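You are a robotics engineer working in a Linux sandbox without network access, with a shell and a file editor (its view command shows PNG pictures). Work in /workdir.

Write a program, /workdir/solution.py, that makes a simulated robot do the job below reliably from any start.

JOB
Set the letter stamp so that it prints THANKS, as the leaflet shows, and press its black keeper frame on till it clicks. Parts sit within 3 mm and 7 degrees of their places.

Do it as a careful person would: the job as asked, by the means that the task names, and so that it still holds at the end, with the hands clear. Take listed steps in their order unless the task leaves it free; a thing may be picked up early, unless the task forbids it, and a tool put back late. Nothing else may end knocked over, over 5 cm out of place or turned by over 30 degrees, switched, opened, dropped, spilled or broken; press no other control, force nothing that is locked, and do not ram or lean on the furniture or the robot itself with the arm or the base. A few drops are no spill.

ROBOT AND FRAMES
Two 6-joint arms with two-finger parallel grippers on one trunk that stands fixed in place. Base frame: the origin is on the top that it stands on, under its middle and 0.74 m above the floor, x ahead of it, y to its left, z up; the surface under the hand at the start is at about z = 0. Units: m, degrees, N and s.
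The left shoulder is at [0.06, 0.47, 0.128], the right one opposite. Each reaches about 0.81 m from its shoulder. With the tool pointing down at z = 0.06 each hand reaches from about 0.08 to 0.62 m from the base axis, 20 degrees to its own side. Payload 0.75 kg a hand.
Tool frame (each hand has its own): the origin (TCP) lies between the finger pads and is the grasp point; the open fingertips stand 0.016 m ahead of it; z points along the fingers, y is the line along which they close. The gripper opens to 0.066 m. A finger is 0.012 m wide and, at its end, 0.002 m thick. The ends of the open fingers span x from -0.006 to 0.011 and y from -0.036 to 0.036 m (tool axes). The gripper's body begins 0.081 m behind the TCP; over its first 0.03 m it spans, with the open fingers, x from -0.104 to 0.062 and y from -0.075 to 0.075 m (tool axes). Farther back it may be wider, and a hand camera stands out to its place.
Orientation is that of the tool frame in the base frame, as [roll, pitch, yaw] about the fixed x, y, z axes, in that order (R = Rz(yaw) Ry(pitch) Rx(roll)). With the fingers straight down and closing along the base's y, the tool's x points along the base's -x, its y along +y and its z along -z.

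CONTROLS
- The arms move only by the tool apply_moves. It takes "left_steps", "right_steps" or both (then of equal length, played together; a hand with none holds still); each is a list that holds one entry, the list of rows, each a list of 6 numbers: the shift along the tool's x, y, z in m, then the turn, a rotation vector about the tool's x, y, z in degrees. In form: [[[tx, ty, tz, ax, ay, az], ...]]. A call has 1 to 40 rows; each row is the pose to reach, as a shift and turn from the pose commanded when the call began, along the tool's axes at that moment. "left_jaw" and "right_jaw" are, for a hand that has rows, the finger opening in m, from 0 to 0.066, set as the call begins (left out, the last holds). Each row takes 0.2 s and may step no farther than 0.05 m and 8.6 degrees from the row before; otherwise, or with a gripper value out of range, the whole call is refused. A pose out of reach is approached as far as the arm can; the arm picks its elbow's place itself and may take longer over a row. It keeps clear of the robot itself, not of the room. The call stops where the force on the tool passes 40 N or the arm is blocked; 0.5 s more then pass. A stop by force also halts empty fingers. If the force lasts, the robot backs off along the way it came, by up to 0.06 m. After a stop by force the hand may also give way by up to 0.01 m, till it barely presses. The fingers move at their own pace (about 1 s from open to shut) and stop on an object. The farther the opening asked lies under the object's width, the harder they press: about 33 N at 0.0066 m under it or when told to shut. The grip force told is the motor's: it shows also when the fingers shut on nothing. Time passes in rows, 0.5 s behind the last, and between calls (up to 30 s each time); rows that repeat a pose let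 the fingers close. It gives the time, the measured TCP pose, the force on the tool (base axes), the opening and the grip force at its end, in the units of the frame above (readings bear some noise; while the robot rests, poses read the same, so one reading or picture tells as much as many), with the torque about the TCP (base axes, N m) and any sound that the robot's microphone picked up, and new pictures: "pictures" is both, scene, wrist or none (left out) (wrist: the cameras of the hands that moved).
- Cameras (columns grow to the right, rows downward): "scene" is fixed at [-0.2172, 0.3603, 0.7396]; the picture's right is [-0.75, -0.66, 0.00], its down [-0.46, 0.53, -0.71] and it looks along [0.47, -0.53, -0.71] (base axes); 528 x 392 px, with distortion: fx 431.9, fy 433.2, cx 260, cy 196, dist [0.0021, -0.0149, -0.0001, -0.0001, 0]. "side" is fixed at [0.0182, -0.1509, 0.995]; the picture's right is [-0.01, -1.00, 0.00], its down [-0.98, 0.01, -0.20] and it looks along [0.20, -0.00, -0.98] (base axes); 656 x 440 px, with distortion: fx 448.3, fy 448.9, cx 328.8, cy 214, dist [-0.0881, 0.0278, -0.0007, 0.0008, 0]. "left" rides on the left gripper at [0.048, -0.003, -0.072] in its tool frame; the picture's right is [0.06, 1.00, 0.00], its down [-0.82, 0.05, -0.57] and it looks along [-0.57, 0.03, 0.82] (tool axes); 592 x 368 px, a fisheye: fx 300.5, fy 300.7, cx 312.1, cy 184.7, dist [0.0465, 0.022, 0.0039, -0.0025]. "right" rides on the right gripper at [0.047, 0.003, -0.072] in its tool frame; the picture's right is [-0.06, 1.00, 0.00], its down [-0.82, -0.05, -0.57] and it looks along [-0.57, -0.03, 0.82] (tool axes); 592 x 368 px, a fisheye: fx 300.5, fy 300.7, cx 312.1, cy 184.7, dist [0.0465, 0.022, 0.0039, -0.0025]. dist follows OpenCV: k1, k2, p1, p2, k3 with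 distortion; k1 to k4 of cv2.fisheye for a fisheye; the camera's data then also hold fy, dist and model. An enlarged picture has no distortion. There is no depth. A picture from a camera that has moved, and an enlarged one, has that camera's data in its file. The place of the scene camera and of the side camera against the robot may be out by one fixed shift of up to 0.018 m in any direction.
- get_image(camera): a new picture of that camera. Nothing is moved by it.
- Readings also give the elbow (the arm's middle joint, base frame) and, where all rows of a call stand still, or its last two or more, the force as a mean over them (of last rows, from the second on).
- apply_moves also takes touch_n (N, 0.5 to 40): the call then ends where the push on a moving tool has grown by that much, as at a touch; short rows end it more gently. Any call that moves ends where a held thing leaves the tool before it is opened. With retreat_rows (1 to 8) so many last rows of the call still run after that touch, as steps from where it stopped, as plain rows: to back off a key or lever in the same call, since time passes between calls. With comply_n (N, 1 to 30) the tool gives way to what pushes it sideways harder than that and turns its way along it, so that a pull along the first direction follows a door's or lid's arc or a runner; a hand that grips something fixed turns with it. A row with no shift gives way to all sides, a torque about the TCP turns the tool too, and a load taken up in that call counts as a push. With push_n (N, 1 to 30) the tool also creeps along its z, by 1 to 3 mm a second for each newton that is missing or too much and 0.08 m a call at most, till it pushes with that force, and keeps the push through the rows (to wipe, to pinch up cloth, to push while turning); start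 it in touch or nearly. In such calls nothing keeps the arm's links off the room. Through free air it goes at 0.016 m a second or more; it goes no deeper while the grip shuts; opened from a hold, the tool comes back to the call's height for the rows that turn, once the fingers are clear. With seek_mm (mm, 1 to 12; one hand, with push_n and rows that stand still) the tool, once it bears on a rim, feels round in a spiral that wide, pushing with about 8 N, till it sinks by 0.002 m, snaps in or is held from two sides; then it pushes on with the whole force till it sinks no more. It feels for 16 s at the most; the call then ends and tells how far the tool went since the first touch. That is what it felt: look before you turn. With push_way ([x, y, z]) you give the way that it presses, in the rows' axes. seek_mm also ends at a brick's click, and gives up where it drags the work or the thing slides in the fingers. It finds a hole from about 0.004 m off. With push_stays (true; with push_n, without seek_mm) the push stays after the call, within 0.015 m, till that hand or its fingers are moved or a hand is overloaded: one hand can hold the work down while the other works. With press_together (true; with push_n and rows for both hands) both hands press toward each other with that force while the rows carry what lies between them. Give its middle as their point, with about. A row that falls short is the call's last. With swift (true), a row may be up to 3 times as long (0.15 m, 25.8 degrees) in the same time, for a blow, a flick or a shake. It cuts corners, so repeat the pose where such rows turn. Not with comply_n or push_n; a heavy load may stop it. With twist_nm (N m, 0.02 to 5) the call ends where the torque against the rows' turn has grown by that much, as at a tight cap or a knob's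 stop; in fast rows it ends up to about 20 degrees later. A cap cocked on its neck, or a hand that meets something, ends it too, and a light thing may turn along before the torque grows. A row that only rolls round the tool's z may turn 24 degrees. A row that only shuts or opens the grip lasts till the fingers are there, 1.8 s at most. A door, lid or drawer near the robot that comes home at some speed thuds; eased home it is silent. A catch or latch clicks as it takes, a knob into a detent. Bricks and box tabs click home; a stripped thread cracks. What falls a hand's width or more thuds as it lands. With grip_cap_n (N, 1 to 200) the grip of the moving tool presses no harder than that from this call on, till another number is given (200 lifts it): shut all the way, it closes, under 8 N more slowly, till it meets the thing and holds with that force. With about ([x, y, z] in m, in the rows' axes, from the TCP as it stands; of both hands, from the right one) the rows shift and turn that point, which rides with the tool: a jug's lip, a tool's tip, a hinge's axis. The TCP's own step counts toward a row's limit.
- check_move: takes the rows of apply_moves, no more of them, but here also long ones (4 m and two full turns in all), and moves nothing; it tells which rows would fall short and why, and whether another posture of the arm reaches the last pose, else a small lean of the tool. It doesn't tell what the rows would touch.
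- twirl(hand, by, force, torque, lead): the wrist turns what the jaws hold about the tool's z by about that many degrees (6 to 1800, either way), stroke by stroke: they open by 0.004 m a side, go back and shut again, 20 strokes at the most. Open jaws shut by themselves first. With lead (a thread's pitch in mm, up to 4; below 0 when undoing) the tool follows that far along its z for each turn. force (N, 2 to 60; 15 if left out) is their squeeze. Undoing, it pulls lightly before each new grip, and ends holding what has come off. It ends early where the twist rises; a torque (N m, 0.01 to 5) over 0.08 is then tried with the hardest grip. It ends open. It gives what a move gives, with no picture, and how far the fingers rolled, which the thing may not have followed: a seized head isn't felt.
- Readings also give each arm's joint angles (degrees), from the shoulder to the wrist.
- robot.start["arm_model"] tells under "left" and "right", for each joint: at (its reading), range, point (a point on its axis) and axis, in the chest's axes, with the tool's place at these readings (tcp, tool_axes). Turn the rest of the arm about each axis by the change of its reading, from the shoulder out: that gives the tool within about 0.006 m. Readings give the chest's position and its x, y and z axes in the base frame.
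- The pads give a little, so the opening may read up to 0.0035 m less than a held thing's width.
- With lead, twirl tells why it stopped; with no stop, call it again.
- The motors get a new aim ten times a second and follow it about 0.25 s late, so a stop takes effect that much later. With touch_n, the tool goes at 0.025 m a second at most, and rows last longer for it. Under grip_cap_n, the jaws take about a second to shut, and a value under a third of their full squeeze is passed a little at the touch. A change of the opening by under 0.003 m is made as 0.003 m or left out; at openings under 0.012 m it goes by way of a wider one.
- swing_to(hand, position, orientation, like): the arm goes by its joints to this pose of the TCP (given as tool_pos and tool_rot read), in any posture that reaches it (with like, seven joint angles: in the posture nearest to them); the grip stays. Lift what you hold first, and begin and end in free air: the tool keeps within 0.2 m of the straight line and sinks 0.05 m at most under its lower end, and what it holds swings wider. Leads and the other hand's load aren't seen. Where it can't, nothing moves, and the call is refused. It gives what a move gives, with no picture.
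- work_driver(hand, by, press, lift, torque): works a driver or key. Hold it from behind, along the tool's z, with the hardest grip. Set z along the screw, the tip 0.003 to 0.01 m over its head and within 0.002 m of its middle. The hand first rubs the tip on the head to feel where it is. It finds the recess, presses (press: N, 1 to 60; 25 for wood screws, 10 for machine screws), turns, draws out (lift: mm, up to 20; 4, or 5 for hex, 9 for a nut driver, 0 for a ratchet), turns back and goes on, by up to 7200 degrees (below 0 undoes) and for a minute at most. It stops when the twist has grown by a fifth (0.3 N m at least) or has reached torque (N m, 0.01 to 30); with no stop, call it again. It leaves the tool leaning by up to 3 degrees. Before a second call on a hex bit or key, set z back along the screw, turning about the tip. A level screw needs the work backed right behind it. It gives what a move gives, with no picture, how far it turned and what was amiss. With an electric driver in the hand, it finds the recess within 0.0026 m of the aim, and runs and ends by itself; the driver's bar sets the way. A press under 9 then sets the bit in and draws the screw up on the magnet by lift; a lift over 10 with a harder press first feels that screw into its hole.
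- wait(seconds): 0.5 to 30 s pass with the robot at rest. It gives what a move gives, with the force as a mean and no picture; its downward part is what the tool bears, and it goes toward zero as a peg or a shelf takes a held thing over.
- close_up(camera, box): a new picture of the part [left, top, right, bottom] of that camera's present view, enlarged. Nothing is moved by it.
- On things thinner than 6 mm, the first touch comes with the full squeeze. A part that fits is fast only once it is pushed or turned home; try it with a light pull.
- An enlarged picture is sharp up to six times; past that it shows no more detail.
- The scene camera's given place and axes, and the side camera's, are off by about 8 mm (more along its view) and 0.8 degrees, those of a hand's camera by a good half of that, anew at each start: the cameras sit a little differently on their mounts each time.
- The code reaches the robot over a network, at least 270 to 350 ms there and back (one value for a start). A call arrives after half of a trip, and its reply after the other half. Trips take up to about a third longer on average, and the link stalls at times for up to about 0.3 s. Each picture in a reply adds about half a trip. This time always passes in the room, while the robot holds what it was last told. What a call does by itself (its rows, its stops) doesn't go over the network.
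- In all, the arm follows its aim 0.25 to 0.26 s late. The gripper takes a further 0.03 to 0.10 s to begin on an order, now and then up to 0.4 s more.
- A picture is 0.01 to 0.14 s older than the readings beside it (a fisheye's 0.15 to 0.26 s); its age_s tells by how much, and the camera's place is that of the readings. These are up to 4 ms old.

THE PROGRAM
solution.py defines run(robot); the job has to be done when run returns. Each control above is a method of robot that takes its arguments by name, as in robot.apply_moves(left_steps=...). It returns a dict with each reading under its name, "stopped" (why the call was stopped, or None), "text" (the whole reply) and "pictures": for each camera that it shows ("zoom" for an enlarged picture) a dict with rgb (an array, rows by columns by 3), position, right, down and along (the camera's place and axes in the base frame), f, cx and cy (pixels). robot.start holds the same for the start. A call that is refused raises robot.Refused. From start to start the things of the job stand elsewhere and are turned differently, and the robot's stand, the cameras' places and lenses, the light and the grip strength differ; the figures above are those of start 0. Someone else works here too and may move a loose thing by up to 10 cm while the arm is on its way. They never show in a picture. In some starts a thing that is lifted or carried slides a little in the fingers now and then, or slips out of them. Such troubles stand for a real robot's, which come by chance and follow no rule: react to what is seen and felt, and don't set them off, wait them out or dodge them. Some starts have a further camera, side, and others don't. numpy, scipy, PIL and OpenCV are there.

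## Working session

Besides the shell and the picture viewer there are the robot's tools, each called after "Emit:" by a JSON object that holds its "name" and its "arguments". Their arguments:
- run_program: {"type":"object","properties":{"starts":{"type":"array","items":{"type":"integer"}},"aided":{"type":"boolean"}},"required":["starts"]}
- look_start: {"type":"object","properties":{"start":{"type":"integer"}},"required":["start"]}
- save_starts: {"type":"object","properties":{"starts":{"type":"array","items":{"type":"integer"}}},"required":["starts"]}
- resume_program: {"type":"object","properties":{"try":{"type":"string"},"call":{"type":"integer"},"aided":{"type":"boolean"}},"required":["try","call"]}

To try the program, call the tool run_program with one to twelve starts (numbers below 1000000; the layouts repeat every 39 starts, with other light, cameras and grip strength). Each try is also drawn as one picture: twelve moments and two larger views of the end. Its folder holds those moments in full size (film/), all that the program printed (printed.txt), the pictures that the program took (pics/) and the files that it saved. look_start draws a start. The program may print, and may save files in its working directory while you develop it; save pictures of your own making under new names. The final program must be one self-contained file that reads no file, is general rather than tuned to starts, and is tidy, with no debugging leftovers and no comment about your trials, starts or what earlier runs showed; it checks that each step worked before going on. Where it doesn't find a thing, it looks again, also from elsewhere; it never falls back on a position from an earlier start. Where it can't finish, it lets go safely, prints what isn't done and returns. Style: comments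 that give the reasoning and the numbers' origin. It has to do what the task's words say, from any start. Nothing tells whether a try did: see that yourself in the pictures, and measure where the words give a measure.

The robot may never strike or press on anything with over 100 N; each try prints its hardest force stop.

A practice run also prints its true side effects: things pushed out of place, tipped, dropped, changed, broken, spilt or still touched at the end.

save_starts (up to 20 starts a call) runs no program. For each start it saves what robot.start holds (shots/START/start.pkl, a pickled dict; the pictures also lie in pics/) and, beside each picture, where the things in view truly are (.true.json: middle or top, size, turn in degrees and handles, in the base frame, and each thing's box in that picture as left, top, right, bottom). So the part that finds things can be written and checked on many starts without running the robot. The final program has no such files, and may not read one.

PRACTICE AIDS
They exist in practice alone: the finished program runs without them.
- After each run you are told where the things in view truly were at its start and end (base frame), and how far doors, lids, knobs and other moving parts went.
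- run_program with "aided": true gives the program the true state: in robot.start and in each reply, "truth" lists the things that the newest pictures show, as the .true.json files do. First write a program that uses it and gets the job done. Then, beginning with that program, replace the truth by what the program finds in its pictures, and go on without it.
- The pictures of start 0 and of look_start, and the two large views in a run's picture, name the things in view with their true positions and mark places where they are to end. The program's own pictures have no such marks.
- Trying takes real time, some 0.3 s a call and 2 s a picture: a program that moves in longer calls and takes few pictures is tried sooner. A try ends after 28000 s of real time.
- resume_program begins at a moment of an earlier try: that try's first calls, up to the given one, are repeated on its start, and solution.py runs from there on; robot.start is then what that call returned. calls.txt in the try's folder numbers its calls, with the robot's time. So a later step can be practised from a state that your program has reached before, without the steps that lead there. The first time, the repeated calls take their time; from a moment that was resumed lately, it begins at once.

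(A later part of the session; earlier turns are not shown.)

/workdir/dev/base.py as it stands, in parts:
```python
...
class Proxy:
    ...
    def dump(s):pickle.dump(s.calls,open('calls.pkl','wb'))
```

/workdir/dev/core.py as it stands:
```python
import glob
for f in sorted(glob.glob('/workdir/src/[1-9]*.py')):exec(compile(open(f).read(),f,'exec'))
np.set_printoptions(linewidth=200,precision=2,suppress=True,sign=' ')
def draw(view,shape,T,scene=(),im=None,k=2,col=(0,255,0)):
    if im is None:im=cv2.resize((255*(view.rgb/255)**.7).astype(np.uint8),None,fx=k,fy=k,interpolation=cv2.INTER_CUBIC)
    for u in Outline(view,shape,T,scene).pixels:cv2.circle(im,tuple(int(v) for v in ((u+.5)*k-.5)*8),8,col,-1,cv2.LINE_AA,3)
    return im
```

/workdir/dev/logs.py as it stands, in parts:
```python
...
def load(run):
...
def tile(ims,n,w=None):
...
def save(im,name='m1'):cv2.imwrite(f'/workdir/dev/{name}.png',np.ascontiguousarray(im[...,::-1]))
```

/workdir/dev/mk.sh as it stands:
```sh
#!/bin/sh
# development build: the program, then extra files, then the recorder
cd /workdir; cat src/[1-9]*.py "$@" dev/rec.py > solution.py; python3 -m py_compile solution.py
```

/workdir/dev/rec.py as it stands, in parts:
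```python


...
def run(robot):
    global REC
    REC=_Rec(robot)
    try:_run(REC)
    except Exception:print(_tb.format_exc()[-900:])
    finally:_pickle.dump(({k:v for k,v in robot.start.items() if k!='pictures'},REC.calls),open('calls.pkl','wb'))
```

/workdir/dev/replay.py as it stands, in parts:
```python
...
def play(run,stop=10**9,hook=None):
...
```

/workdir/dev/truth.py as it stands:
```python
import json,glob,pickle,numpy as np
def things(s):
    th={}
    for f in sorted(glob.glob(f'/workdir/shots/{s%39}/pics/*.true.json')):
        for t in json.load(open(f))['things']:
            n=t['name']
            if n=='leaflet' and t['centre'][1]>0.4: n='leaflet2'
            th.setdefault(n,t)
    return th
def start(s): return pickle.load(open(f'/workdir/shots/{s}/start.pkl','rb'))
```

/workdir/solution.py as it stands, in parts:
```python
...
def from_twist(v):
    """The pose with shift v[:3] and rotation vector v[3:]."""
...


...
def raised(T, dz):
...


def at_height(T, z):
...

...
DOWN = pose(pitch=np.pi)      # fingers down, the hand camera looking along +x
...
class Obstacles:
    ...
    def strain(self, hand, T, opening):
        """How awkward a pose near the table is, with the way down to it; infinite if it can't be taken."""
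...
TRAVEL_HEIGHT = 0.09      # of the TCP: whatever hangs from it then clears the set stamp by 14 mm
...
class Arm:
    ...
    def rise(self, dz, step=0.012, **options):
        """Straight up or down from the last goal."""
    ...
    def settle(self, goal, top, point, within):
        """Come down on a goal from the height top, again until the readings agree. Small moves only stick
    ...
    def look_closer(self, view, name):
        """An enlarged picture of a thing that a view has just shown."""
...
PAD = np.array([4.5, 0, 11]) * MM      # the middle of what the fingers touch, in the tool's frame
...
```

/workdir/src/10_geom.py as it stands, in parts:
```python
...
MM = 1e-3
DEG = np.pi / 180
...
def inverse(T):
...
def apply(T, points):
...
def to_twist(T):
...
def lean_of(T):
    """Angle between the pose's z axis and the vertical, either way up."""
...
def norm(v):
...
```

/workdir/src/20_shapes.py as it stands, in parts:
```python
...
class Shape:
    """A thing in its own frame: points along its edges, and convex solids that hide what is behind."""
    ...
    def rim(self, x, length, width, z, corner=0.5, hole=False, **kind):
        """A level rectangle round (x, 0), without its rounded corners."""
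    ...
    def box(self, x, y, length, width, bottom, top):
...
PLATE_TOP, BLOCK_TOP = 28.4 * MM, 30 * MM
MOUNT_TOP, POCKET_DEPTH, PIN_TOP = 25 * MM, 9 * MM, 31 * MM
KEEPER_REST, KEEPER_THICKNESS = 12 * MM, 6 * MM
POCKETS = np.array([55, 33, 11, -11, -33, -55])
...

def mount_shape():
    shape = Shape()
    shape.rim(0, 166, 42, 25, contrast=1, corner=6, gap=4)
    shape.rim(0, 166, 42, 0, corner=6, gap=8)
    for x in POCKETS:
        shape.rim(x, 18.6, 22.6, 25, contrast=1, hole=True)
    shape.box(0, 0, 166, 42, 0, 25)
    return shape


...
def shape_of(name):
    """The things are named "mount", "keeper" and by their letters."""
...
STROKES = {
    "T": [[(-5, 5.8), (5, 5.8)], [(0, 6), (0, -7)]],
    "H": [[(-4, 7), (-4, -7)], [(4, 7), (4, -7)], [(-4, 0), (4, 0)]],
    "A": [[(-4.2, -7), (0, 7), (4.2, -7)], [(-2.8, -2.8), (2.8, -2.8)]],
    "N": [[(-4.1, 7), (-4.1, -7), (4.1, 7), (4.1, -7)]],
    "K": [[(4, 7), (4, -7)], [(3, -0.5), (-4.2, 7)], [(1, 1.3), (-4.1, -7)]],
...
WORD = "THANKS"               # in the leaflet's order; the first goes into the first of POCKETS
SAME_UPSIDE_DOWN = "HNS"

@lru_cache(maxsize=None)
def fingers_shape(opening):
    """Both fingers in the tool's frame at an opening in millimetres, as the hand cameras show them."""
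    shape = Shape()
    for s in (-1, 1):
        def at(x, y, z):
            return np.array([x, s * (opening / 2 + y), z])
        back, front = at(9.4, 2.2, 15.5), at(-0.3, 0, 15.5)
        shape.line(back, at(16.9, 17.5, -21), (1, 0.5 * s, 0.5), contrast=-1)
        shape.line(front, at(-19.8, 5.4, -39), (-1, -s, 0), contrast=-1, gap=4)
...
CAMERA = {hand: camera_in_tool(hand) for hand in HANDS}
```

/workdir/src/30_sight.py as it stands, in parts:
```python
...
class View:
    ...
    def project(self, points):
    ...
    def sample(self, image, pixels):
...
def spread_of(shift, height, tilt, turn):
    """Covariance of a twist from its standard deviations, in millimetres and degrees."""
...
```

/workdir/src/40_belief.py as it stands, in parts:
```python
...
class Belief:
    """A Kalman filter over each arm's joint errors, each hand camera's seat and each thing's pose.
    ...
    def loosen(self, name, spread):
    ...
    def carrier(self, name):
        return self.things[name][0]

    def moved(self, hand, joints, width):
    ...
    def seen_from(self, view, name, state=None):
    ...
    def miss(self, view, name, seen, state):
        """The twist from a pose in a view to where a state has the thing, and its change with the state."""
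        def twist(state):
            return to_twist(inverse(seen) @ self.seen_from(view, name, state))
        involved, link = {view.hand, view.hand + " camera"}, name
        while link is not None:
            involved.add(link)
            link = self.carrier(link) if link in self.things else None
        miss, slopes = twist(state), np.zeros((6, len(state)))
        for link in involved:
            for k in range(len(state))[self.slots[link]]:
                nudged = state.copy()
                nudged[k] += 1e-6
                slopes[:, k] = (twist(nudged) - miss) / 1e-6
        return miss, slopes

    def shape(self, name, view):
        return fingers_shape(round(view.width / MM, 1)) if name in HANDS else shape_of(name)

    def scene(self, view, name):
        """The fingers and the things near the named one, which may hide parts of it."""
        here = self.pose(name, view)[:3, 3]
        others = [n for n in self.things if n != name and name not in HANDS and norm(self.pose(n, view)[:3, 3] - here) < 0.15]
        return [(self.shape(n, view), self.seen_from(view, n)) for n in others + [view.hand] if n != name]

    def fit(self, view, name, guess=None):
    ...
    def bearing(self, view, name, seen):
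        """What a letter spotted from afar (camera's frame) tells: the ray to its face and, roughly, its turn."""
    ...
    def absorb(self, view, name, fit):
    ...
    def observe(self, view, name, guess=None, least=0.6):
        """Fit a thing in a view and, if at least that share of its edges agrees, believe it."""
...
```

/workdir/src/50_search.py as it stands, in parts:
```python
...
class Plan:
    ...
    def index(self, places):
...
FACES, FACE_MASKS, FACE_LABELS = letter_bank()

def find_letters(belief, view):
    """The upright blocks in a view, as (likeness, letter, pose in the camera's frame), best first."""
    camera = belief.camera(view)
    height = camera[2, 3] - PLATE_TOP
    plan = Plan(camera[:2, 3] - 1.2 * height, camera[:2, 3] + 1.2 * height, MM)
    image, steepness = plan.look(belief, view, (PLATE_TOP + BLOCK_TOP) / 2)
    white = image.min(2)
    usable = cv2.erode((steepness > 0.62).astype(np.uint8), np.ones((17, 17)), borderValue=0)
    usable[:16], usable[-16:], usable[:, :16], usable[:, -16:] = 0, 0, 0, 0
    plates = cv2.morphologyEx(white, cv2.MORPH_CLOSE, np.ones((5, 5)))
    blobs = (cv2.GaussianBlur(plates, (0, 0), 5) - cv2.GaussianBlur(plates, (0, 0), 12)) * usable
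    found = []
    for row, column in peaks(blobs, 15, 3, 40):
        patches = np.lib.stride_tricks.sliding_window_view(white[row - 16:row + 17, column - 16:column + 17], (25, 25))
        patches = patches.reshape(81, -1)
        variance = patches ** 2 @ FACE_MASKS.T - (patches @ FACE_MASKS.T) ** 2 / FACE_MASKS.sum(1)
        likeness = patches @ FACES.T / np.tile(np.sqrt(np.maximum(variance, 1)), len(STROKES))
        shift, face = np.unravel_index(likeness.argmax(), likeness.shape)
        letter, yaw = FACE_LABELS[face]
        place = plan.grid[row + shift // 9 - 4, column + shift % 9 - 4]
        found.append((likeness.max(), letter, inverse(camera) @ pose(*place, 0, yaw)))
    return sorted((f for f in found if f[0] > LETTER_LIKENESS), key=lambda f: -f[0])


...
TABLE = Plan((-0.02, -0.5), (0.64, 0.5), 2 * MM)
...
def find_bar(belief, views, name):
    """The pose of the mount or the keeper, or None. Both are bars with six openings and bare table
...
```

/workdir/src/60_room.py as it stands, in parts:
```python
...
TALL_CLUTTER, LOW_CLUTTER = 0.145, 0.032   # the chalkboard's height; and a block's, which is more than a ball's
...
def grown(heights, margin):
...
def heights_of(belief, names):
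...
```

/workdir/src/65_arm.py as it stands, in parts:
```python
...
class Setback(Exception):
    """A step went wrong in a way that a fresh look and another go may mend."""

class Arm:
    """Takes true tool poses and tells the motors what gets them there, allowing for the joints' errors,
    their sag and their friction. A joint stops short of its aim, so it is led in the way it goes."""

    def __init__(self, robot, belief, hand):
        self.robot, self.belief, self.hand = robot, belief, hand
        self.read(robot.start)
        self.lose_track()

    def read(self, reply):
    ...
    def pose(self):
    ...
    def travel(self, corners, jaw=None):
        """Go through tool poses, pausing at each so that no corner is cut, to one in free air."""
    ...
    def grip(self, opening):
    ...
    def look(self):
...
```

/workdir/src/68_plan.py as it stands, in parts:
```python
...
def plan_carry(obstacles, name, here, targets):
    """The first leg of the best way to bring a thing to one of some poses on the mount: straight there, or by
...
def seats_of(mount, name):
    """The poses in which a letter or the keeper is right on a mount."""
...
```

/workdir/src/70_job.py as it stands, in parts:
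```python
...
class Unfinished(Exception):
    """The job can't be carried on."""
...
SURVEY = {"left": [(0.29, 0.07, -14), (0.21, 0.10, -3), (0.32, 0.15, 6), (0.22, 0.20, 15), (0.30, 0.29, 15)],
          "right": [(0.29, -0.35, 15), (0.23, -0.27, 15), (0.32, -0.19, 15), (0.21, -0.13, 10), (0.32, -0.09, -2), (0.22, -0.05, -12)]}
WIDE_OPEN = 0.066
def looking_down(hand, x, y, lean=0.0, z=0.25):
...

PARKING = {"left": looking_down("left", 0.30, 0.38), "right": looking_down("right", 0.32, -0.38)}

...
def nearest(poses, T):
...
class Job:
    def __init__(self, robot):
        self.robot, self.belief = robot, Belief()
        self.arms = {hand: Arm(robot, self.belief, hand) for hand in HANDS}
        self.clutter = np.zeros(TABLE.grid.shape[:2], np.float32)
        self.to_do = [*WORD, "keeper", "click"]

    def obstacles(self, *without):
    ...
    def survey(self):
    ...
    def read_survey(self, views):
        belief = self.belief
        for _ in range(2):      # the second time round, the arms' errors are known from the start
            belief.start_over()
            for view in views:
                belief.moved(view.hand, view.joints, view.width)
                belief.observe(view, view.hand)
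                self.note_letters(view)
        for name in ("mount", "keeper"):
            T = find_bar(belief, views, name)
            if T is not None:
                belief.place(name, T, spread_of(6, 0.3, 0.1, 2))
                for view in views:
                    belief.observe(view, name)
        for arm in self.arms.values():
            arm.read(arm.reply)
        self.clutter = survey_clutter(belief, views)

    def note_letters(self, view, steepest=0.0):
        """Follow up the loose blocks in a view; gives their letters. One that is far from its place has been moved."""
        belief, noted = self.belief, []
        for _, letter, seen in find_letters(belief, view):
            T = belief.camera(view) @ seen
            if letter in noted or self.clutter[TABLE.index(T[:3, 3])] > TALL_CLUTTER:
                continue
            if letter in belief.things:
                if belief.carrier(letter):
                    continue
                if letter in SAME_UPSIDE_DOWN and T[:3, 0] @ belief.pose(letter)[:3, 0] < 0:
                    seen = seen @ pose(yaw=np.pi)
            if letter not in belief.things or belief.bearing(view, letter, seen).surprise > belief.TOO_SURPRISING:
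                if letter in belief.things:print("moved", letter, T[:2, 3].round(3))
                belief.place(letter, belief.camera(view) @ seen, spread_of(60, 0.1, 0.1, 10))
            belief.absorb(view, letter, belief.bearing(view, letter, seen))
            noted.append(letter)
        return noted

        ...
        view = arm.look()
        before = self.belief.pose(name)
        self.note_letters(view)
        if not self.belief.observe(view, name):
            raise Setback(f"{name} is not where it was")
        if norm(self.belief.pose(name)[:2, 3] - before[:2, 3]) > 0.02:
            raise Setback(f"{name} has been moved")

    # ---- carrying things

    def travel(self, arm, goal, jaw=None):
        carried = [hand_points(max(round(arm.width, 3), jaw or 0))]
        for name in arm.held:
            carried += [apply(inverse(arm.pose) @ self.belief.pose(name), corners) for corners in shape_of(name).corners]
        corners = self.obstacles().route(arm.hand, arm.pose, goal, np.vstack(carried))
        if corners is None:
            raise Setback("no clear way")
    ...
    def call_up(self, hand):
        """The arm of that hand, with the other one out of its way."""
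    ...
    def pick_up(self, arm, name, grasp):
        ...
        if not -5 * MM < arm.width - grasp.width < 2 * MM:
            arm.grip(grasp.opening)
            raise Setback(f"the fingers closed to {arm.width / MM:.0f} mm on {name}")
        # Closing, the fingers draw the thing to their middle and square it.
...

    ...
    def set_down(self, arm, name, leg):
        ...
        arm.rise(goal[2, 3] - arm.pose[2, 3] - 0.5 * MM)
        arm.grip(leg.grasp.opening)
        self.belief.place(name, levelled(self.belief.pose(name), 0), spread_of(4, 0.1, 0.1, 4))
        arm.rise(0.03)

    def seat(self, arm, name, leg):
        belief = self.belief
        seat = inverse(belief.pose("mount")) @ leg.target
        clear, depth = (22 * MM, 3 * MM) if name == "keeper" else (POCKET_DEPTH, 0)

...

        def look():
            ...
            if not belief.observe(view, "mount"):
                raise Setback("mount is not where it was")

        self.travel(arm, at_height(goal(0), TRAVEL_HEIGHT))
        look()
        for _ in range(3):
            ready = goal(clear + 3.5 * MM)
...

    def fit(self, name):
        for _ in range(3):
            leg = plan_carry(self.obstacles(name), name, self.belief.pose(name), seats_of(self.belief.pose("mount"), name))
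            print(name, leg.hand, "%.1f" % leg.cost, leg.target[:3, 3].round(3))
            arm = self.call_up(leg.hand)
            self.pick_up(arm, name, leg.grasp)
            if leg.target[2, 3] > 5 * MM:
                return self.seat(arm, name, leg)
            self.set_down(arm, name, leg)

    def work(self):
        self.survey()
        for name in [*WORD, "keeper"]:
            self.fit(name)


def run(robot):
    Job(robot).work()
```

```bash
cd /workdir; python3 - <<'E'
s=open('src/50_search.py').read()
s=s.replace('''def find_letters(belief, view):''','''def likenesses(patches):
    """Correlation of flattened patches with each of FACES."""
    variance = patches ** 2 @ FACE_MASKS.T - (patches @ FACE_MASKS.T) ** 2 / FACE_MASKS.sum(1)
    return patches @ FACES.T / np.tile(np.sqrt(np.maximum(variance, 1)), len(STROKES))


def shows_letter(view, T, letter):
    """Whether the block fitted at T (camera's frame) bears that letter, the right way up."""
    face = np.dstack([*np.mgrid[-12:13, -12:13][::-1] * MM, np.full((25, 25), (PLATE_TOP + BLOCK_TOP) / 2)])
    likeness = likenesses(view.sample(view.smooth, view.project(apply(T, face))).min(2).reshape(1, -1))[0]
    return likeness[FACE_LABELS.index((letter, 0))] > max(likeness.max() - 0.06, 0.4)


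def find_letters(belief, view):''')
s=s.replace('''        patches = patches.reshape(81, -1)
        variance = patches ** 2 @ FACE_MASKS.T - (patches @ FACE_MASKS.T) ** 2 / FACE_MASKS.sum(1)
        likeness = patches @ FACES.T / np.tile(np.sqrt(np.maximum(variance, 1)), len(STROKES))
''','''        likeness = likenesses(patches.reshape(81, -1))
''')
open('src/50_search.py','w').write(s)

s=open('src/65_arm.py').read()
s=s.replace('''class Arm:''','''class Lost(Setback):
    def __init__(self, name):
        super().__init__(f"{name} is not where it was")
        self.name = name


class Arm:''')
open('src/65_arm.py','w').write(s)

s=open('src/70_job.py').read()
a=s.index('    def note_letters');b=s.index('    # ---- carrying things')
s=s[:a]+'''    def note_letters(self, view):
        """Follow up the loose blocks in a view; gives their letters. One that is far from its place has been moved."""
        belief, noted = self.belief, []
        for _, letter, seen in find_letters(belief, view):
            T = belief.camera(view) @ seen
            if letter in noted or self.clutter[TABLE.index(T[:3, 3])] > TALL_CLUTTER:
                continue
            if letter in belief.things:
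                if belief.carrier(letter):
                    continue
                if letter in SAME_UPSIDE_DOWN and T[:3, 0] @ belief.pose(letter)[:3, 0] < 0:
                    seen = seen @ pose(yaw=np.pi)
            if letter not in belief.things or belief.bearing(view, letter, seen).surprise > belief.TOO_SURPRISING:
                if letter in belief.things:print("moved", letter, T[:2, 3].round(3))
                self.found(letter, belief.camera(view) @ seen, spread_of(60, 0.1, 0.1, 10))
            belief.absorb(view, letter, belief.bearing(view, letter, seen))
            noted.append(letter)
        return noted

    def note_bar(self, views, name):
        """Look for the mount or the keeper in some views; gives whether it is there."""
        belief, T = self.belief, find_bar(self.belief, views, name)
        if T is None:
            return False
        if name in belief.things:
            T = nearest([T, T @ pose(yaw=np.pi)], belief.pose(name))
        self.found(name, T, spread_of(6, 0.3, 0.1, 2))
        return any([belief.observe(view, name) for view in views])

    def found(self, name, T, spread):
        self.belief.place(name, T, spread)
        self.clutter[(grown(heights_of(self.belief, [name]), 0.03) > 0) & (self.clutter <= LOW_CLUTTER)] = 0

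    def search(self, name):
        """Look for a thing from the survey's places, those near where it was first, then from others between them."""
        was = self.belief.pose(name)[:3, 3] if name in self.belief.things else np.zeros(3)
        views = []
        for shift in ((0, 0, 0), (0.03, 0.04, -0.03)):
            places = [(hand, pose(*np.multiply(shift, [1, -np.sign(place[1]), 1])) @ looking_down(hand, *place))
                      for hand in HANDS for place in SURVEY[hand]]
            for hand, T in sorted(places, key=lambda p: (p[0] != ("left" if was[1] > 0.05 else "right"), abs(strip_of(p[1]) - was[1]))):
                arm = self.call_up(hand)
                self.travel(arm, T, None if arm.held else WIDE_OPEN)
                views.append(arm.look())
                if name in self.note_letters(views[-1]) or name in ("mount", "keeper") and self.note_bar(views, name):
                    return
        raise Unfinished(f"{name} can't be found")

    def locate(self, arm, name):
        """Fit a thing that should lie under the hand."""
        belief, view = self.belief, arm.look()
        before = belief.pose(name)
        self.note_letters(view)
        if norm(belief.pose(name)[:2, 3] - before[:2, 3]) > 0.015:
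            raise Setback(f"{name} has been moved")
        if not belief.observe(view, name) or name in WORD and not shows_letter(view, belief.seen_from(view, name), name):
            raise Lost(name)

'''+s[b:]
s=s.replace('''            T = find_bar(belief, views, name)
            if T is not None:
                belief.place(name, T, spread_of(6, 0.3, 0.1, 2))
                for view in views:
                    belief.observe(view, name)
''','''            self.note_bar(views, name)
''')
s=s.replace('''PARKING =''','''def strip_of(T):
    """The y of the clear strip that a hand camera sees from the tool pose T."""
    camera = T @ CAMERA["right"]
    ray = camera[:3, :3] @ [0, -0.4, 1]
    return camera[1, 3] - ray[1] / ray[2] * camera[2, 3]


PARKING =''')
s=s.replace('''                raise Setback("mount is not where it was")''','''                raise Lost("mount")''')
a=s.index('    def fit(self, name)')
s=s[:a]+'''    def fit(self, name):
        belief, leg = self.belief, None
        for _ in range(10):
            try:
                if belief.carrier(name) is None:
                    leg = plan_carry(self.obstacles(name), name, belief.pose(name), seats_of(belief.pose("mount"), name))
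                    print(name, leg.hand, "%.1f" % leg.cost, leg.target[:3, 3].round(3))
                    seat = inverse(belief.pose("mount")) @ leg.target
                    self.pick_up(self.call_up(leg.hand), name, leg.grasp)
                arm = self.call_up(leg.hand)
                if leg.target[2, 3] > 5 * MM:
                    return self.seat(arm, name, seat, leg.grasp)
                self.set_down(arm, name, leg)
            except Setback as why:
                print(f"{name}: {why}")
                if isinstance(why, Lost):
                    self.search(why.name)
        raise Unfinished(f"{name} would not go on")

    def work(self):
        self.survey()
        for name in [*WORD, "keeper", "mount"]:
            if name not in self.belief.things:
                self.search(name)
        for name in [*WORD, "keeper"]:
            self.fit(name)


def run(robot):
    Job(robot).work()
'''
s=s.replace('''    def seat(self, arm, name, leg):
        belief = self.belief
        seat = inverse(belief.pose("mount")) @ leg.target
''','''    def seat(self, arm, name, seat, grasp):
        belief = self.belief
''').replace('''        arm.grip(leg.grasp.opening)
        belief.loosen("mount"''','''        arm.grip(grasp.opening)
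        belief.loosen("mount"''')
open('src/70_job.py','w').write(s)
E
sed -i 's/print(_tb.format_exc()\[-900:\])/print(" | ".join(l.strip() for l in _tb.format_exc().splitlines() if l.strip()[0] not in "~^")[-420:])/' dev/rec.py; dev/mk.sh
```

```text
(no output)
```

Emit:
{"name": "run_program", "arguments": {"starts": [9], "aided": true}}

```text
start 9: the program ran to its end; ended at 527 s after 212 calls; force stops 0; side effects: stamp frame is still touched; picture: runs/014_start9/film.png
truly, at the start (base frame, m): maple stamp mount middle [0.126, -0.11, 0.016], turned -169.0 degrees; red letter block middle [0.353, -0.37, 0.015], turned 25.0 degrees; orange letter block middle [0.45, -0.157, 0.015], turned -97.0 degrees; yellow letter block middle [0.177, 0.026, 0.015], turned 47.0 degrees; green letter block middle [0.261, -0.131, 0.015], turned -120.0 degrees; blue letter block middle [0.263, -0.245, 0.015], turned -150.0 degrees; purple letter block middle [0.219, -0.216, 0.015], turned 23.0 degrees; black keeper frame middle [0.36, -0.16, 0.015], turned -90.0 degrees; grooved post middle [0.317, 0.625, 0.08], turned 0.0 degrees; leaflet middle [0.594, 0.53, 0.133], turned -90.0 degrees; treats chalkboard middle [0.375, 0.27, 0.072], turned -90.0 degrees; terrazzo sign foot middle [0.28, 0.44, 0.016], turned -90.0 degrees; grooved post middle [0.253, 0.625, 0.08], turned 0.0 degrees; teal letter block middle [0.303, -0.3, 0.015], turned -90.0 degrees; white ball finial middle [0.245, 0.28, 0.011], turned -90.0 degrees; white ball finial middle [0.245, 0.222, 0.011], turned -90.0 degrees
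truly, at the end (base frame, m): maple stamp mount middle [0.127, -0.109, 0.016], turned -169.0 degrees; red letter block middle [0.181, -0.099, 0.031], turned 10.0 degrees; orange letter block middle [0.159, -0.103, 0.031], turned -170.0 degrees; yellow letter block middle [0.138, -0.107, 0.031], turned 11.0 degrees; green letter block middle [0.116, -0.111, 0.031], turned 10.0 degrees; blue letter block middle [0.094, -0.115, 0.031], turned 11.0 degrees; purple letter block middle [0.073, -0.119, 0.031], turned 10.0 degrees; black keeper frame middle [0.215, -0.135, 0.249], turned -91.0 degrees; treats chalkboard middle [0.375, 0.27, 0.072], turned -90.0 degrees; terrazzo sign foot middle [0.28, 0.44, 0.016], turned -90.0 degrees; white ball finial middle [0.245, 0.28, 0.011], turned -90.0 degrees; white ball finial middle [0.245, 0.222, 0.011], turned -90.0 degrees; grooved post middle [0.317, 0.625, 0.08], turned 0.0 degrees; grooved post middle [0.253, 0.625, 0.08], turned 0.0 degrees; teal letter block middle [0.303, -0.3, 0.015], turned -90.0 degrees; pink letter block middle [0.303, 0.04, 0.015], turned -90.0 degrees
T right 0.0 [ 0.179 -0.101  0.016]
  miss 0.4 [ 0.3 -0.3 12.6  0.1  0.2 -0.2]
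  down [ 0.1  0.  -0.1  0.1  0.2 -0.2] [0.5, 1.8, 3.3]
  after True True [ 0.1 -0.  -0.2 -0.1  0.2  0. ]
H right 0.4 [ 0.157 -0.105  0.016]
  miss 0.7 [ 0.4 -0.5 12.3  0.1 -0.1 -0.3]
  down [ 0.5  0.2  0.4  0.2 -0.1 -0.2] [0.0, 0.6, 4.0]
  after True True [-0.1 -0.   0.3  0.   0.5 -0.1]
A right 0.4 [ 0.136 -0.109  0.016]
  miss 0.4 [ 0.3  0.2 13.  -0.1  0.2  0.1]
  down [ 0.2  0.1 -0.4 -0.1  0.2  0.2] [1.1, 1.4, 5.6]
  after True True [-0.2 -0.2  1.4 -1.2 -1.6 -0.3]
N right 0.1 [ 0.115 -0.113  0.016]
  miss 0.8 [-0.7 -0.5 10.9  0.  -0.1 -0.1]
  down [-0.4  0.3  1.4  0.2 -0.2 -0.1] [-0.2, 0.1, 3.5]
  after True True [ 0.4 -0.  -1.5  0.2 -1.6 -0.1]
K right 0.1 [ 0.093 -0.117  0.016]
  miss 1.1 [-0.8 -0.8 12.7 -0.3  0.1 -0.2]
  miss 0.6 [-0.4 -0.5 12.4 -0.  -0.1 -0. ]
  down [-0.4 -0.   0.2  0.1 -0.1  0.1] [1.1, 0.7, 5.3]
  after True True [-0.   0.  -0.1 -0.  -0.7  0. ]
S right 0.1 [ 0.072 -0.121  0.016]
  miss 0.5 [ 0.5 -0.1 12.9  0.1 -0.  -0.2]
  down [ 0.8  0.2  0.2  0.1 -0.1 -0.1] [1.1, -0.6, 3.4]
  after True True [ 0.1 -0.  -0.2  0.3 -0.8 -0.2]
keeper right 1.0 [ 0.126 -0.111  0.025]
keeper: mount is not where it was
keeper: mount is not where it was
keeper: mount is not where it was
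keeper: mount is not where it was
keeper: mount is not where it was
keeper: mount is not where it was
keeper: mount is not where it was
keeper: mount is not where it was
keeper: mount is not where it was
keeper: mount is not where it was
Traceback (most recent call last): | File "solution.py", line 1314, in run | try:_run(REC) | File "solution.py", line 1295, in run | Job(robot).work() | File "solution.py", line 1291, in work | self.fit(name) | File "solution.py", line 1283, in fit | raise Unfinished(f"{name} would not go on") | <run_path>.Unfinished: keeper would not go on
```

```bash
cd /workdir/dev; cat > t2.py <<'E'
from replay import *
ims=[];fit0=Belief.fit
def fit(s,v,n,g=None):
    f=fit0(s,v,n,g)
    if F0[0].i>40 and (n=='keeper' or 'keeper' in v.held) and len(ims)<3:
        if f:print(F0[0].i,'fit',n,'%.2f %d %.0f'%(f.share,f.count,f.surprise),to_twist(inverse(s.seen_from(v,n))@f.pose)/U,'lean %.1f'%(lean_of(s.camera(v)@f.pose)/DEG))
        else:print(F0[0].i,n,None)
        ims.append(draw(v,shape_of(n),f.pose if f else s.seen_from(v,n),s.scene(v,n),k=1184/v.rgb.shape[1] if v.rgb.shape[0]==368 else 1))
    return f
Belief.fit=fit;F0=[]
J,F=play('014_start9',165,lambda J,F:F0.append(F))
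print([i.shape for i in ims]);save(tile([ims[0][:500],ims[2][:600]],1));save(ims[1],'m2')
E
python3 t2.py | tail -8
```

```text
  after True True [ 0.1 -0.  -0.2  0.3 -0.8 -0.2]
keeper right 1.0 [ 0.13 -0.11  0.03]
149 fit keeper 0.87 123 3 [-1.4   2.54 -1.23  0.39  0.24 -0.11] lean 0.4
157 fit keeper 0.91 129 0 [-0.09  0.13  0.66 -0.23 -0.31  0.17] lean 0.5
157 fit mount 0.42 14 2 [ 0.51 -2.04 -0.23 -0.18  0.02 -0.41] lean 0.3
keeper: mount is not where it was
keeper: mount is not where it was
[(736, 1184, 3), (592, 592, 3), (736, 1184, 3)]
```

View /workdir/dev/m1.png

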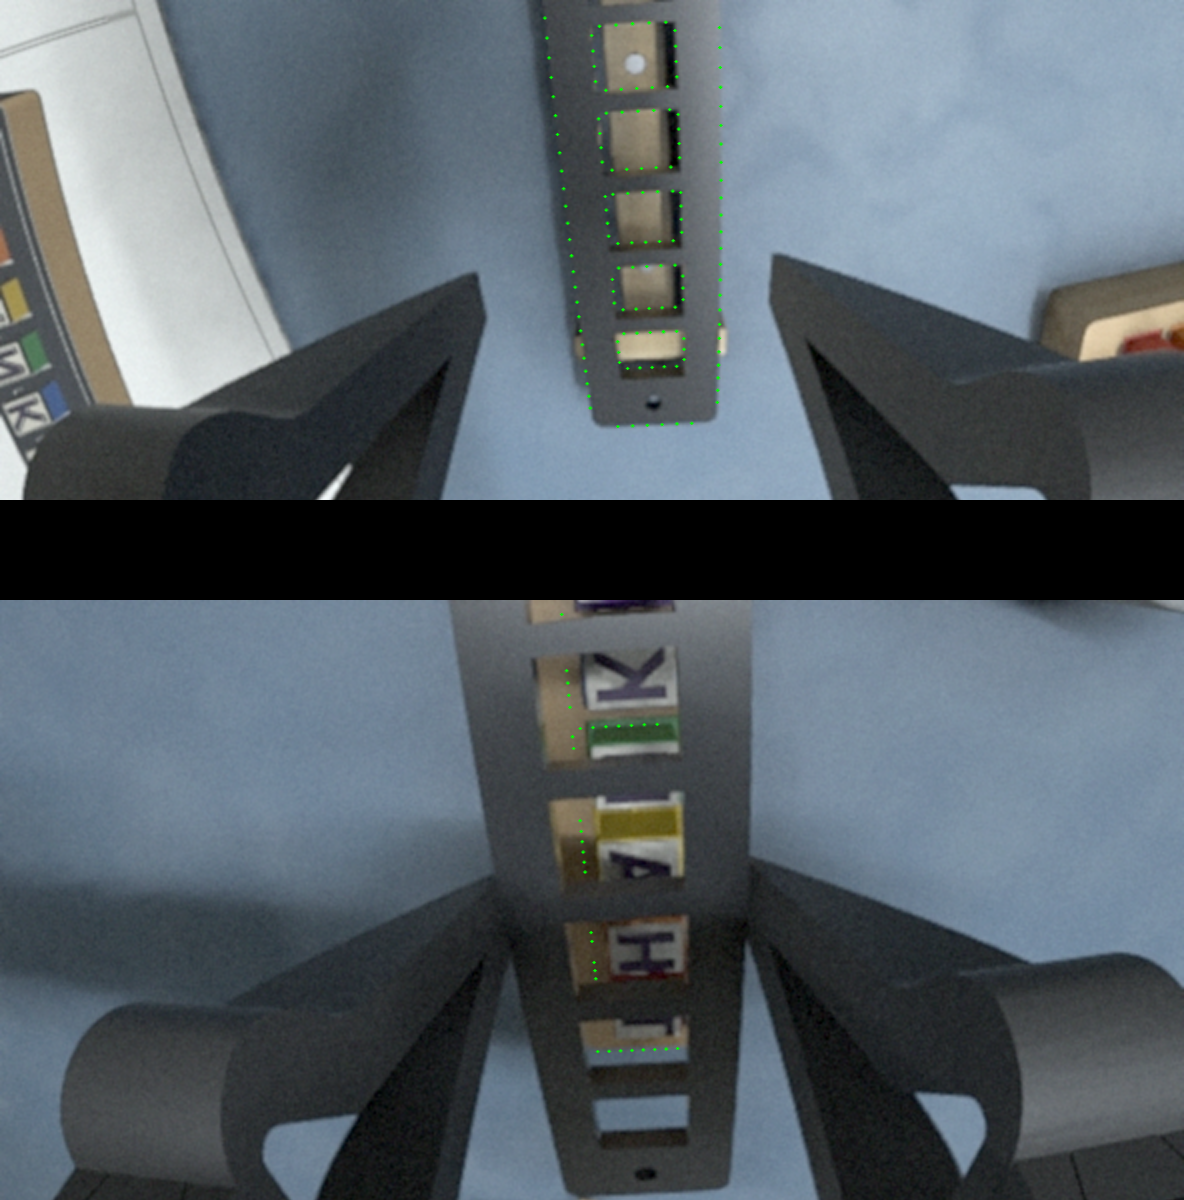

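View /workdir/dev/m2.png

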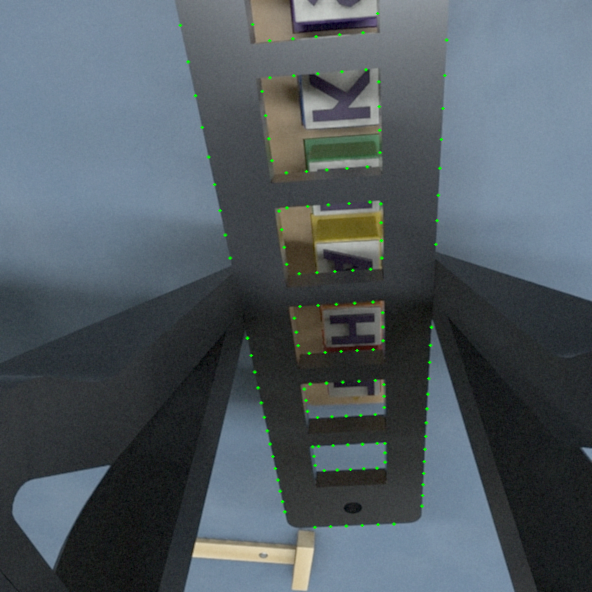

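```bash
cd /workdir; python3 - <<'E'
s=open('src/20_shapes.py').read()
s=s.replace('''def mount_shape():
    shape = Shape()
''','''@lru_cache(maxsize=None)
def mount_shape(letters=""):
    """The mount with some letters set. Their plates are all that shows of it through the keeper's windows."""
    shape = Shape()
    for letter in letters:
        x = POCKETS[WORD.index(letter)]
        shape.rim(x, 14, 18, 44.2, contrast=1, gap=2)
        shape.box(x, 0, 15, 19, 25, 43.6)
''')
open('src/20_shapes.py','w').write(s)
s=open('src/40_belief.py').read()
s=s.replace('''        return fingers_shape(round(view.width / MM, 1)) if name in HANDS else shape_of(name)
''','''        if name == "mount":
            return mount_shape("".join(letter for letter in WORD if self.carrier(letter) == name))
        return fingers_shape(round(view.width / MM, 1)) if name in HANDS else shape_of(name)
''').replace('''        return self.things[name][0]
''','''        return self.things[name][0] if name in self.things else None
''').replace("link = self.carrier(link) if link in self.things else None","link = self.carrier(link)")
s=s.replace('''        others = [n for n in self.things if n != name and name not in HANDS and norm(self.pose(n, view)[:3, 3] - here) < 0.15]
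        return [(self.shape(n, view), self.seen_from(view, n)) for n in others + [view.hand] if n != name]
''','''        near = [n for n in self.things if norm(self.pose(n, view)[:3, 3] - here) < 0.15]
        others = [n for n in near if n != name and not (name == "mount" and n in WORD and self.carrier(n) == name)]
        fingers = [(self.shape(view.hand, view), self.seen_from(view, view.hand))]
        return [] if name in HANDS else fingers + [(shape_of(n), self.seen_from(view, n)) for n in others]
''')
open('src/40_belief.py','w').write(s)
s=open('src/70_job.py').read()
s=s.replace('''        self.travel(arm, at_height(goal(0), TRAVEL_HEIGHT))
        look()
''','''        over = at_height(goal(0), TRAVEL_HEIGHT)
        if name == "keeper":      # from straight above, it hides the mount
            beside = [pose(*belief.pose("mount")[:3, 1] * side) @ over for side in (-0.045, 0.045)]
            over = min(beside, key=lambda T: self.obstacles().strain(arm.hand, T, grasp.width))
        self.travel(arm, over)
        look()
''')
s=s.replace('''        for name in [*WORD, "keeper"]:
            self.fit(name)
''','''        for name in [*WORD, "keeper"]:
            self.fit(name)
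        self.press()
''')
s=s.replace('''    def fit(self, name):''','''    def press(self):
        belief, arm = self.belief, self.arms["right"]
        for x in (0, 40, -40):
            goal = belief.pose("mount") @ pose(x * MM, 0, MOUNT_TOP + KEEPER_THICKNESS) @ DOWN @ pose(-PAD[0], 0, -15.5 * MM)
            goal = nearest([goal, goal @ pose(PAD[0]) @ pose(yaw=np.pi) @ pose(-PAD[0])], arm.pose)
            self.travel(arm, at_height(goal, 0.07), 0.030)
            arm.settle(raised(goal, 0.009), goal[2, 3] + 0.03, PAD, 1.2 * MM)
            for k in range(8):
                arm.rise(-0.004, step=0.002)
                print(x, k, "%.1f" % ((arm.pose[2, 3] - goal[2, 3]) / MM), arm.reply["right_ft_force"], arm.width)
                if arm.reply["right_ft_force"][2] > 28:
                    break
            arm.look()
            arm.rise(0.05)
            arm.look_closer(arm.look(), "keeper")

    def fit(self, name):''')
open('src/70_job.py','w').write(s)
E
cat > dev/rec.py <<'E'


# ---- development recorder (not part of the final program)
import pickle as _pickle, time as _time, traceback as _tb, builtins as _b
_U=np.array([1,1,1,DEG,DEG,DEG])
class _Rec:
    def __init__(s,r):
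        s._r=r;s.start=r.start;s.Refused=r.Refused;s.calls=[];s.old=[];s.D={h:np.eye(4) for h in HANDS}
        if globals().get('REPLAY'):
            s.start,old=_pickle.load(open('/workdir/runs/%s/calls.pkl'%REPLAY[0],'rb'));s.old=old[:REPLAY[1]]
    def __getattr__(s,n):
        def f(**kw):
            hs=[h for h in HANDS if h+'_steps' in kw]
            if len(s.calls)<len(s.old):
                m,k,e=s.old[len(s.calls)];assert m==n,(len(s.calls),m,n);s.calls.append((m,k,e))
                for h in hs:s.D[h]=np.eye(4) if e['stopped'] else inverse(from_twist(k[h+'_steps'][0][-1]*_U))@s.D[h]@from_twist(kw[h+'_steps'][0][-1]*_U)
                if n=='swing_to':
                    P=lambda k:pose(*k['position'],*np.radians(k['orientation'][::-1]));s.D[kw['hand']]=inverse(P(k))@P(kw)
                return dict(e,pictures={k:dict(p,rgb=cv2.imdecode(p['rgb'],1)) for k,p in e['pictures'].items()})
            if s.old and n=='apply_moves':
                for h in hs:kw[h+'_steps']=[[(to_twist(s.D[h]@from_twist(r*_U))/_U).tolist() for r in kw[h+'_steps'][0]]];s.D[h]=np.eye(4)
            r=getattr(s._r,n)(**kw)
            ex={k:v for k,v in r.items() if k not in('text','pictures','truth','stops so far','stopped') and not k.startswith(('left_','right_','chest','clock','right joints allow','left joints allow')) and v is not None}
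            if ex and ex!=s.__dict__.get('ex') and n not in('close_up','get_image','check_move'):print('   #%d'%(len(s.calls)+1),n,str(ex)[:220]);s.ex=ex
            e=dict(r);e['pictures']={k:dict(p,rgb=cv2.imencode('.png',p['rgb'])[1]) for k,p in r.get('pictures',{}).items()}
            s.calls.append((n,kw,e));return r
        return f
def print(*a):
    if len(REC.calls)>=len(REC.old):_b.print(len(REC.calls),*a)
_run=run
def run(robot):
    global REC
    REC=_Rec(robot)
    try:_run(REC)
    except Exception:_b.print(" | ".join(l.strip() for l in _tb.format_exc().splitlines() if l.strip()[0] not in "~^")[-420:])
    finally:_pickle.dump(({k:v for k,v in REC.start.items() if k!='pictures'},REC.calls),open('calls.pkl','wb'))
E
cat > dev/mk.sh <<'E'
#!/bin/sh
# development build: mk.sh [run call] replays that run's first calls (for resume_program)
cd /workdir; cat src/[1-9]*.py dev/rec.py > solution.py
[ -n "$1" ] && echo "REPLAY=('$1',$2)" >> solution.py
python3 -m py_compile solution.py
E
dev/mk.sh 014_start9 154; sed -n 150,157p runs/014_start9/calls.txt; cd dev; python3 - <<'E' | tail -22
from replay import *
J,F=play('014_start9',154);print(F.i,J.belief.carrier('keeper'));print([(i+1,c[2]['right_tool_pos'][2]) for i,c in enumerate(F.calls) if 149<i<156])
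E
```

```text
150 349.7 s apply_moves
151 352.9 s apply_moves
152 356.1 s apply_moves
153 357.9 s apply_moves
154 359.5 s apply_moves
155 364.5 s apply_moves
156 365.5 s apply_moves
157 366.0 s close_up
T right 0.0 [ 0.18 -0.1   0.02]
  miss 0.4 [ 0.3 -0.3 12.6  0.1  0.2 -0.2]
  down [ 0.1  0.  -0.1  0.1  0.2 -0.2] [0.5, 1.8, 3.3]
  after True True [ 0.1 -0.  -0.2 -0.1  0.3  0. ]
H right 0.4 [ 0.16 -0.1   0.02]
  miss 0.6 [ 0.4 -0.4 12.4 -0.4 -0.3 -0.3]
  down [ 0.5  0.3  0.5 -0.3 -0.3 -0.1] [0.0, 0.6, 4.0]
  after True True [-0.1 -0.   0.4 -0.4  0.3 -0.1]
A right 0.4 [ 0.14 -0.11  0.02]
  miss 0.4 [ 0.3  0.2 13.1 -0.4  0.1  0.1]
  down [ 0.2  0.1 -0.3 -0.4  0.1  0.2] [1.1, 1.4, 5.6]
  after True True [-0.2 -0.2  1.5 -1.3 -1.6 -0.4]
N right 0.1 [ 0.12 -0.11  0.02]
  miss 1.0 [-0.8 -0.5 10.8  0.1 -0.2 -0.2]
  down [-0.6  0.3  1.4  0.3 -0.3 -0.2] [-0.2, 0.1, 3.5]
  after True True [ 0.4 -0.  -1.4  0.3 -1.6 -0.1]
K right 1.1 [ 0.09 -0.12  0.02]
diverged at 115 close_up apply_moves
115 None
[(151, 0.0249), (152, 0.0274), (153, 0.0265), (154, 0.0451), (155, 0.0892), (156, 0.0893)]
```

```bash
cd /workdir; python3 - <<'E'
s=open('src/70_job.py').read()
a=s.index('    def work(self):')
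s=s[:a]+'''    def do(self, step):
        if step == "survey":
            self.survey()
            for name in [*WORD, "keeper", "mount"]:
                if name not in self.belief.things:
                    self.search(name)
        elif step == "click":
            self.press()
        else:
            self.fit(step)

    def work(self):
        while self.to_do:
            self.do(self.to_do[0])
            self.to_do.pop(0)


def run(robot):
    Job(robot).work()
'''
s=s.replace('self.to_do = [*WORD','self.to_do = ["survey", *WORD')
open('src/70_job.py','w').write(s)
E
cat > dev/rec.py <<'E'


# ---- development recorder (not part of the final program)
import pickle as _pickle, time as _time, traceback as _tb, builtins as _b, copy as _copy
class _Rec:
    def __init__(s,r):s._r=r;s.start=r.start;s.Refused=r.Refused;s.calls=[];s.states={};s.base=0
    def __getattr__(s,n):
        def f(**kw):
            r=getattr(s._r,n)(**kw)
            ex={k:v for k,v in r.items() if k not in('text','pictures','truth','stops so far','stopped') and not k.startswith(('left_','right_','chest','clock','right joints allow','left joints allow')) and v is not None}
            if ex and ex!=s.__dict__.get('ex') and n not in('close_up','get_image','check_move'):print('#',n,str(ex)[:220]);s.ex=ex
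            e=dict(r);e['pictures']={k:dict(p,rgb=cv2.imencode('.png',p['rgb'])[1]) for k,p in r.get('pictures',{}).items()}
            s.calls.append((n,kw,e));return r
        return f
def print(*a):_b.print(REC.base+len(REC.calls),*a)
def _state(J):
    arms={h:{k:({a:b for a,b in v.items() if a!='pictures'} if k=='reply' else v) for k,v in A.__dict__.items() if k not in('robot','belief')} for h,A in J.arms.items()}
    return _copy.deepcopy((J.belief.__dict__,arms,{k:v for k,v in J.__dict__.items() if k not in('robot','belief','arms')}))
def _restore(J,st):
    b,arms,rest=_copy.deepcopy(st);J.belief.__dict__.update(b);J.__dict__.update(rest)
    for h in arms:J.arms[h].__dict__.update(arms[h])
_do,_init=Job.do,Job.__init__
def _do2(J,step):
    REC.states.setdefault(step,(len(REC.calls),REC.base+len(REC.calls),_state(J)));_do(J,step)
def _init2(J,robot):
    _init(J,robot)
    if globals().get('RESUME'):
        _,REC.base,st=_pickle.load(open('/workdir/runs/%s/states.pkl'%RESUME[0],'rb'))[RESUME[1]];_restore(J,st)
_run=run
def run(robot):
    global REC
    REC=_Rec(robot);Job.do,Job.__init__=_do2,_init2
    try:_run(REC)
    except Exception:_b.print(" | ".join(l.strip() for l in _tb.format_exc().splitlines() if l.strip()[0] not in "~^")[-420:])
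    finally:
        _pickle.dump(({k:v for k,v in REC.start.items() if k!='pictures'},REC.calls),open('calls.pkl','wb'));_pickle.dump(REC.states,open('states.pkl','wb'))
E
cat > dev/mk.sh <<'E'
#!/bin/sh
# development build: mk.sh [run step] restores the program's state before that step (for resume_program)
cd /workdir; cat src/[1-9]*.py dev/rec.py > solution.py
[ -n "$1" ] && echo "RESUME=('$1','$2')" >> solution.py && python3 -c "
import pickle;print('resume at call',pickle.load(open('runs/$1/states.pkl','rb'))['$2'][1])"
python3 -m py_compile solution.py
E
cat > dev/replay.py <<'E'
from sv import *
import core,copy
class End(BaseException):pass
class Fake:
    class Refused(Exception):pass
    def __init__(s,run,stop=10**9):s.start,s.calls=load(run);s.i=0;s.stop=min(stop,len(s.calls))
    def __getattr__(s,n):
        def f(**kw):
            if s.i>=s.stop:raise End
            m,k,r=s.calls[s.i];s.i+=1
            if m!=n or ('pictures' in kw)!=('pictures' in k):print('diverged at',s.i,m,n);raise End
            return r
        return f
CUR=[None,None]
def restore(run,step,F):
    J=Job(F);F.i,_,(b,arms,rest)=pickle.load(open(glob.glob(f'/workdir/runs/*{run}')[-1]+'/states.pkl','rb'))[step]
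    J.belief.__dict__.update(b);J.__dict__.update(rest)
    for h in arms:J.arms[h].__dict__.update(arms[h])
    return J
def play(run,step=None,stop=10**9,one=False):
    F=Fake(run,stop);J=restore(run,step,F) if step else Job(F);CUR[:]=J,F
    try:J.do(J.to_do[0]) if one else J.work()
    except End:pass
    except Exception as e:
        import traceback;print('EXC',traceback.format_exc()[-400:])
    return J,F
U=np.array([MM,MM,MM,DEG,DEG,DEG])
E
dev/mk.sh
```

```text
(no output)
```

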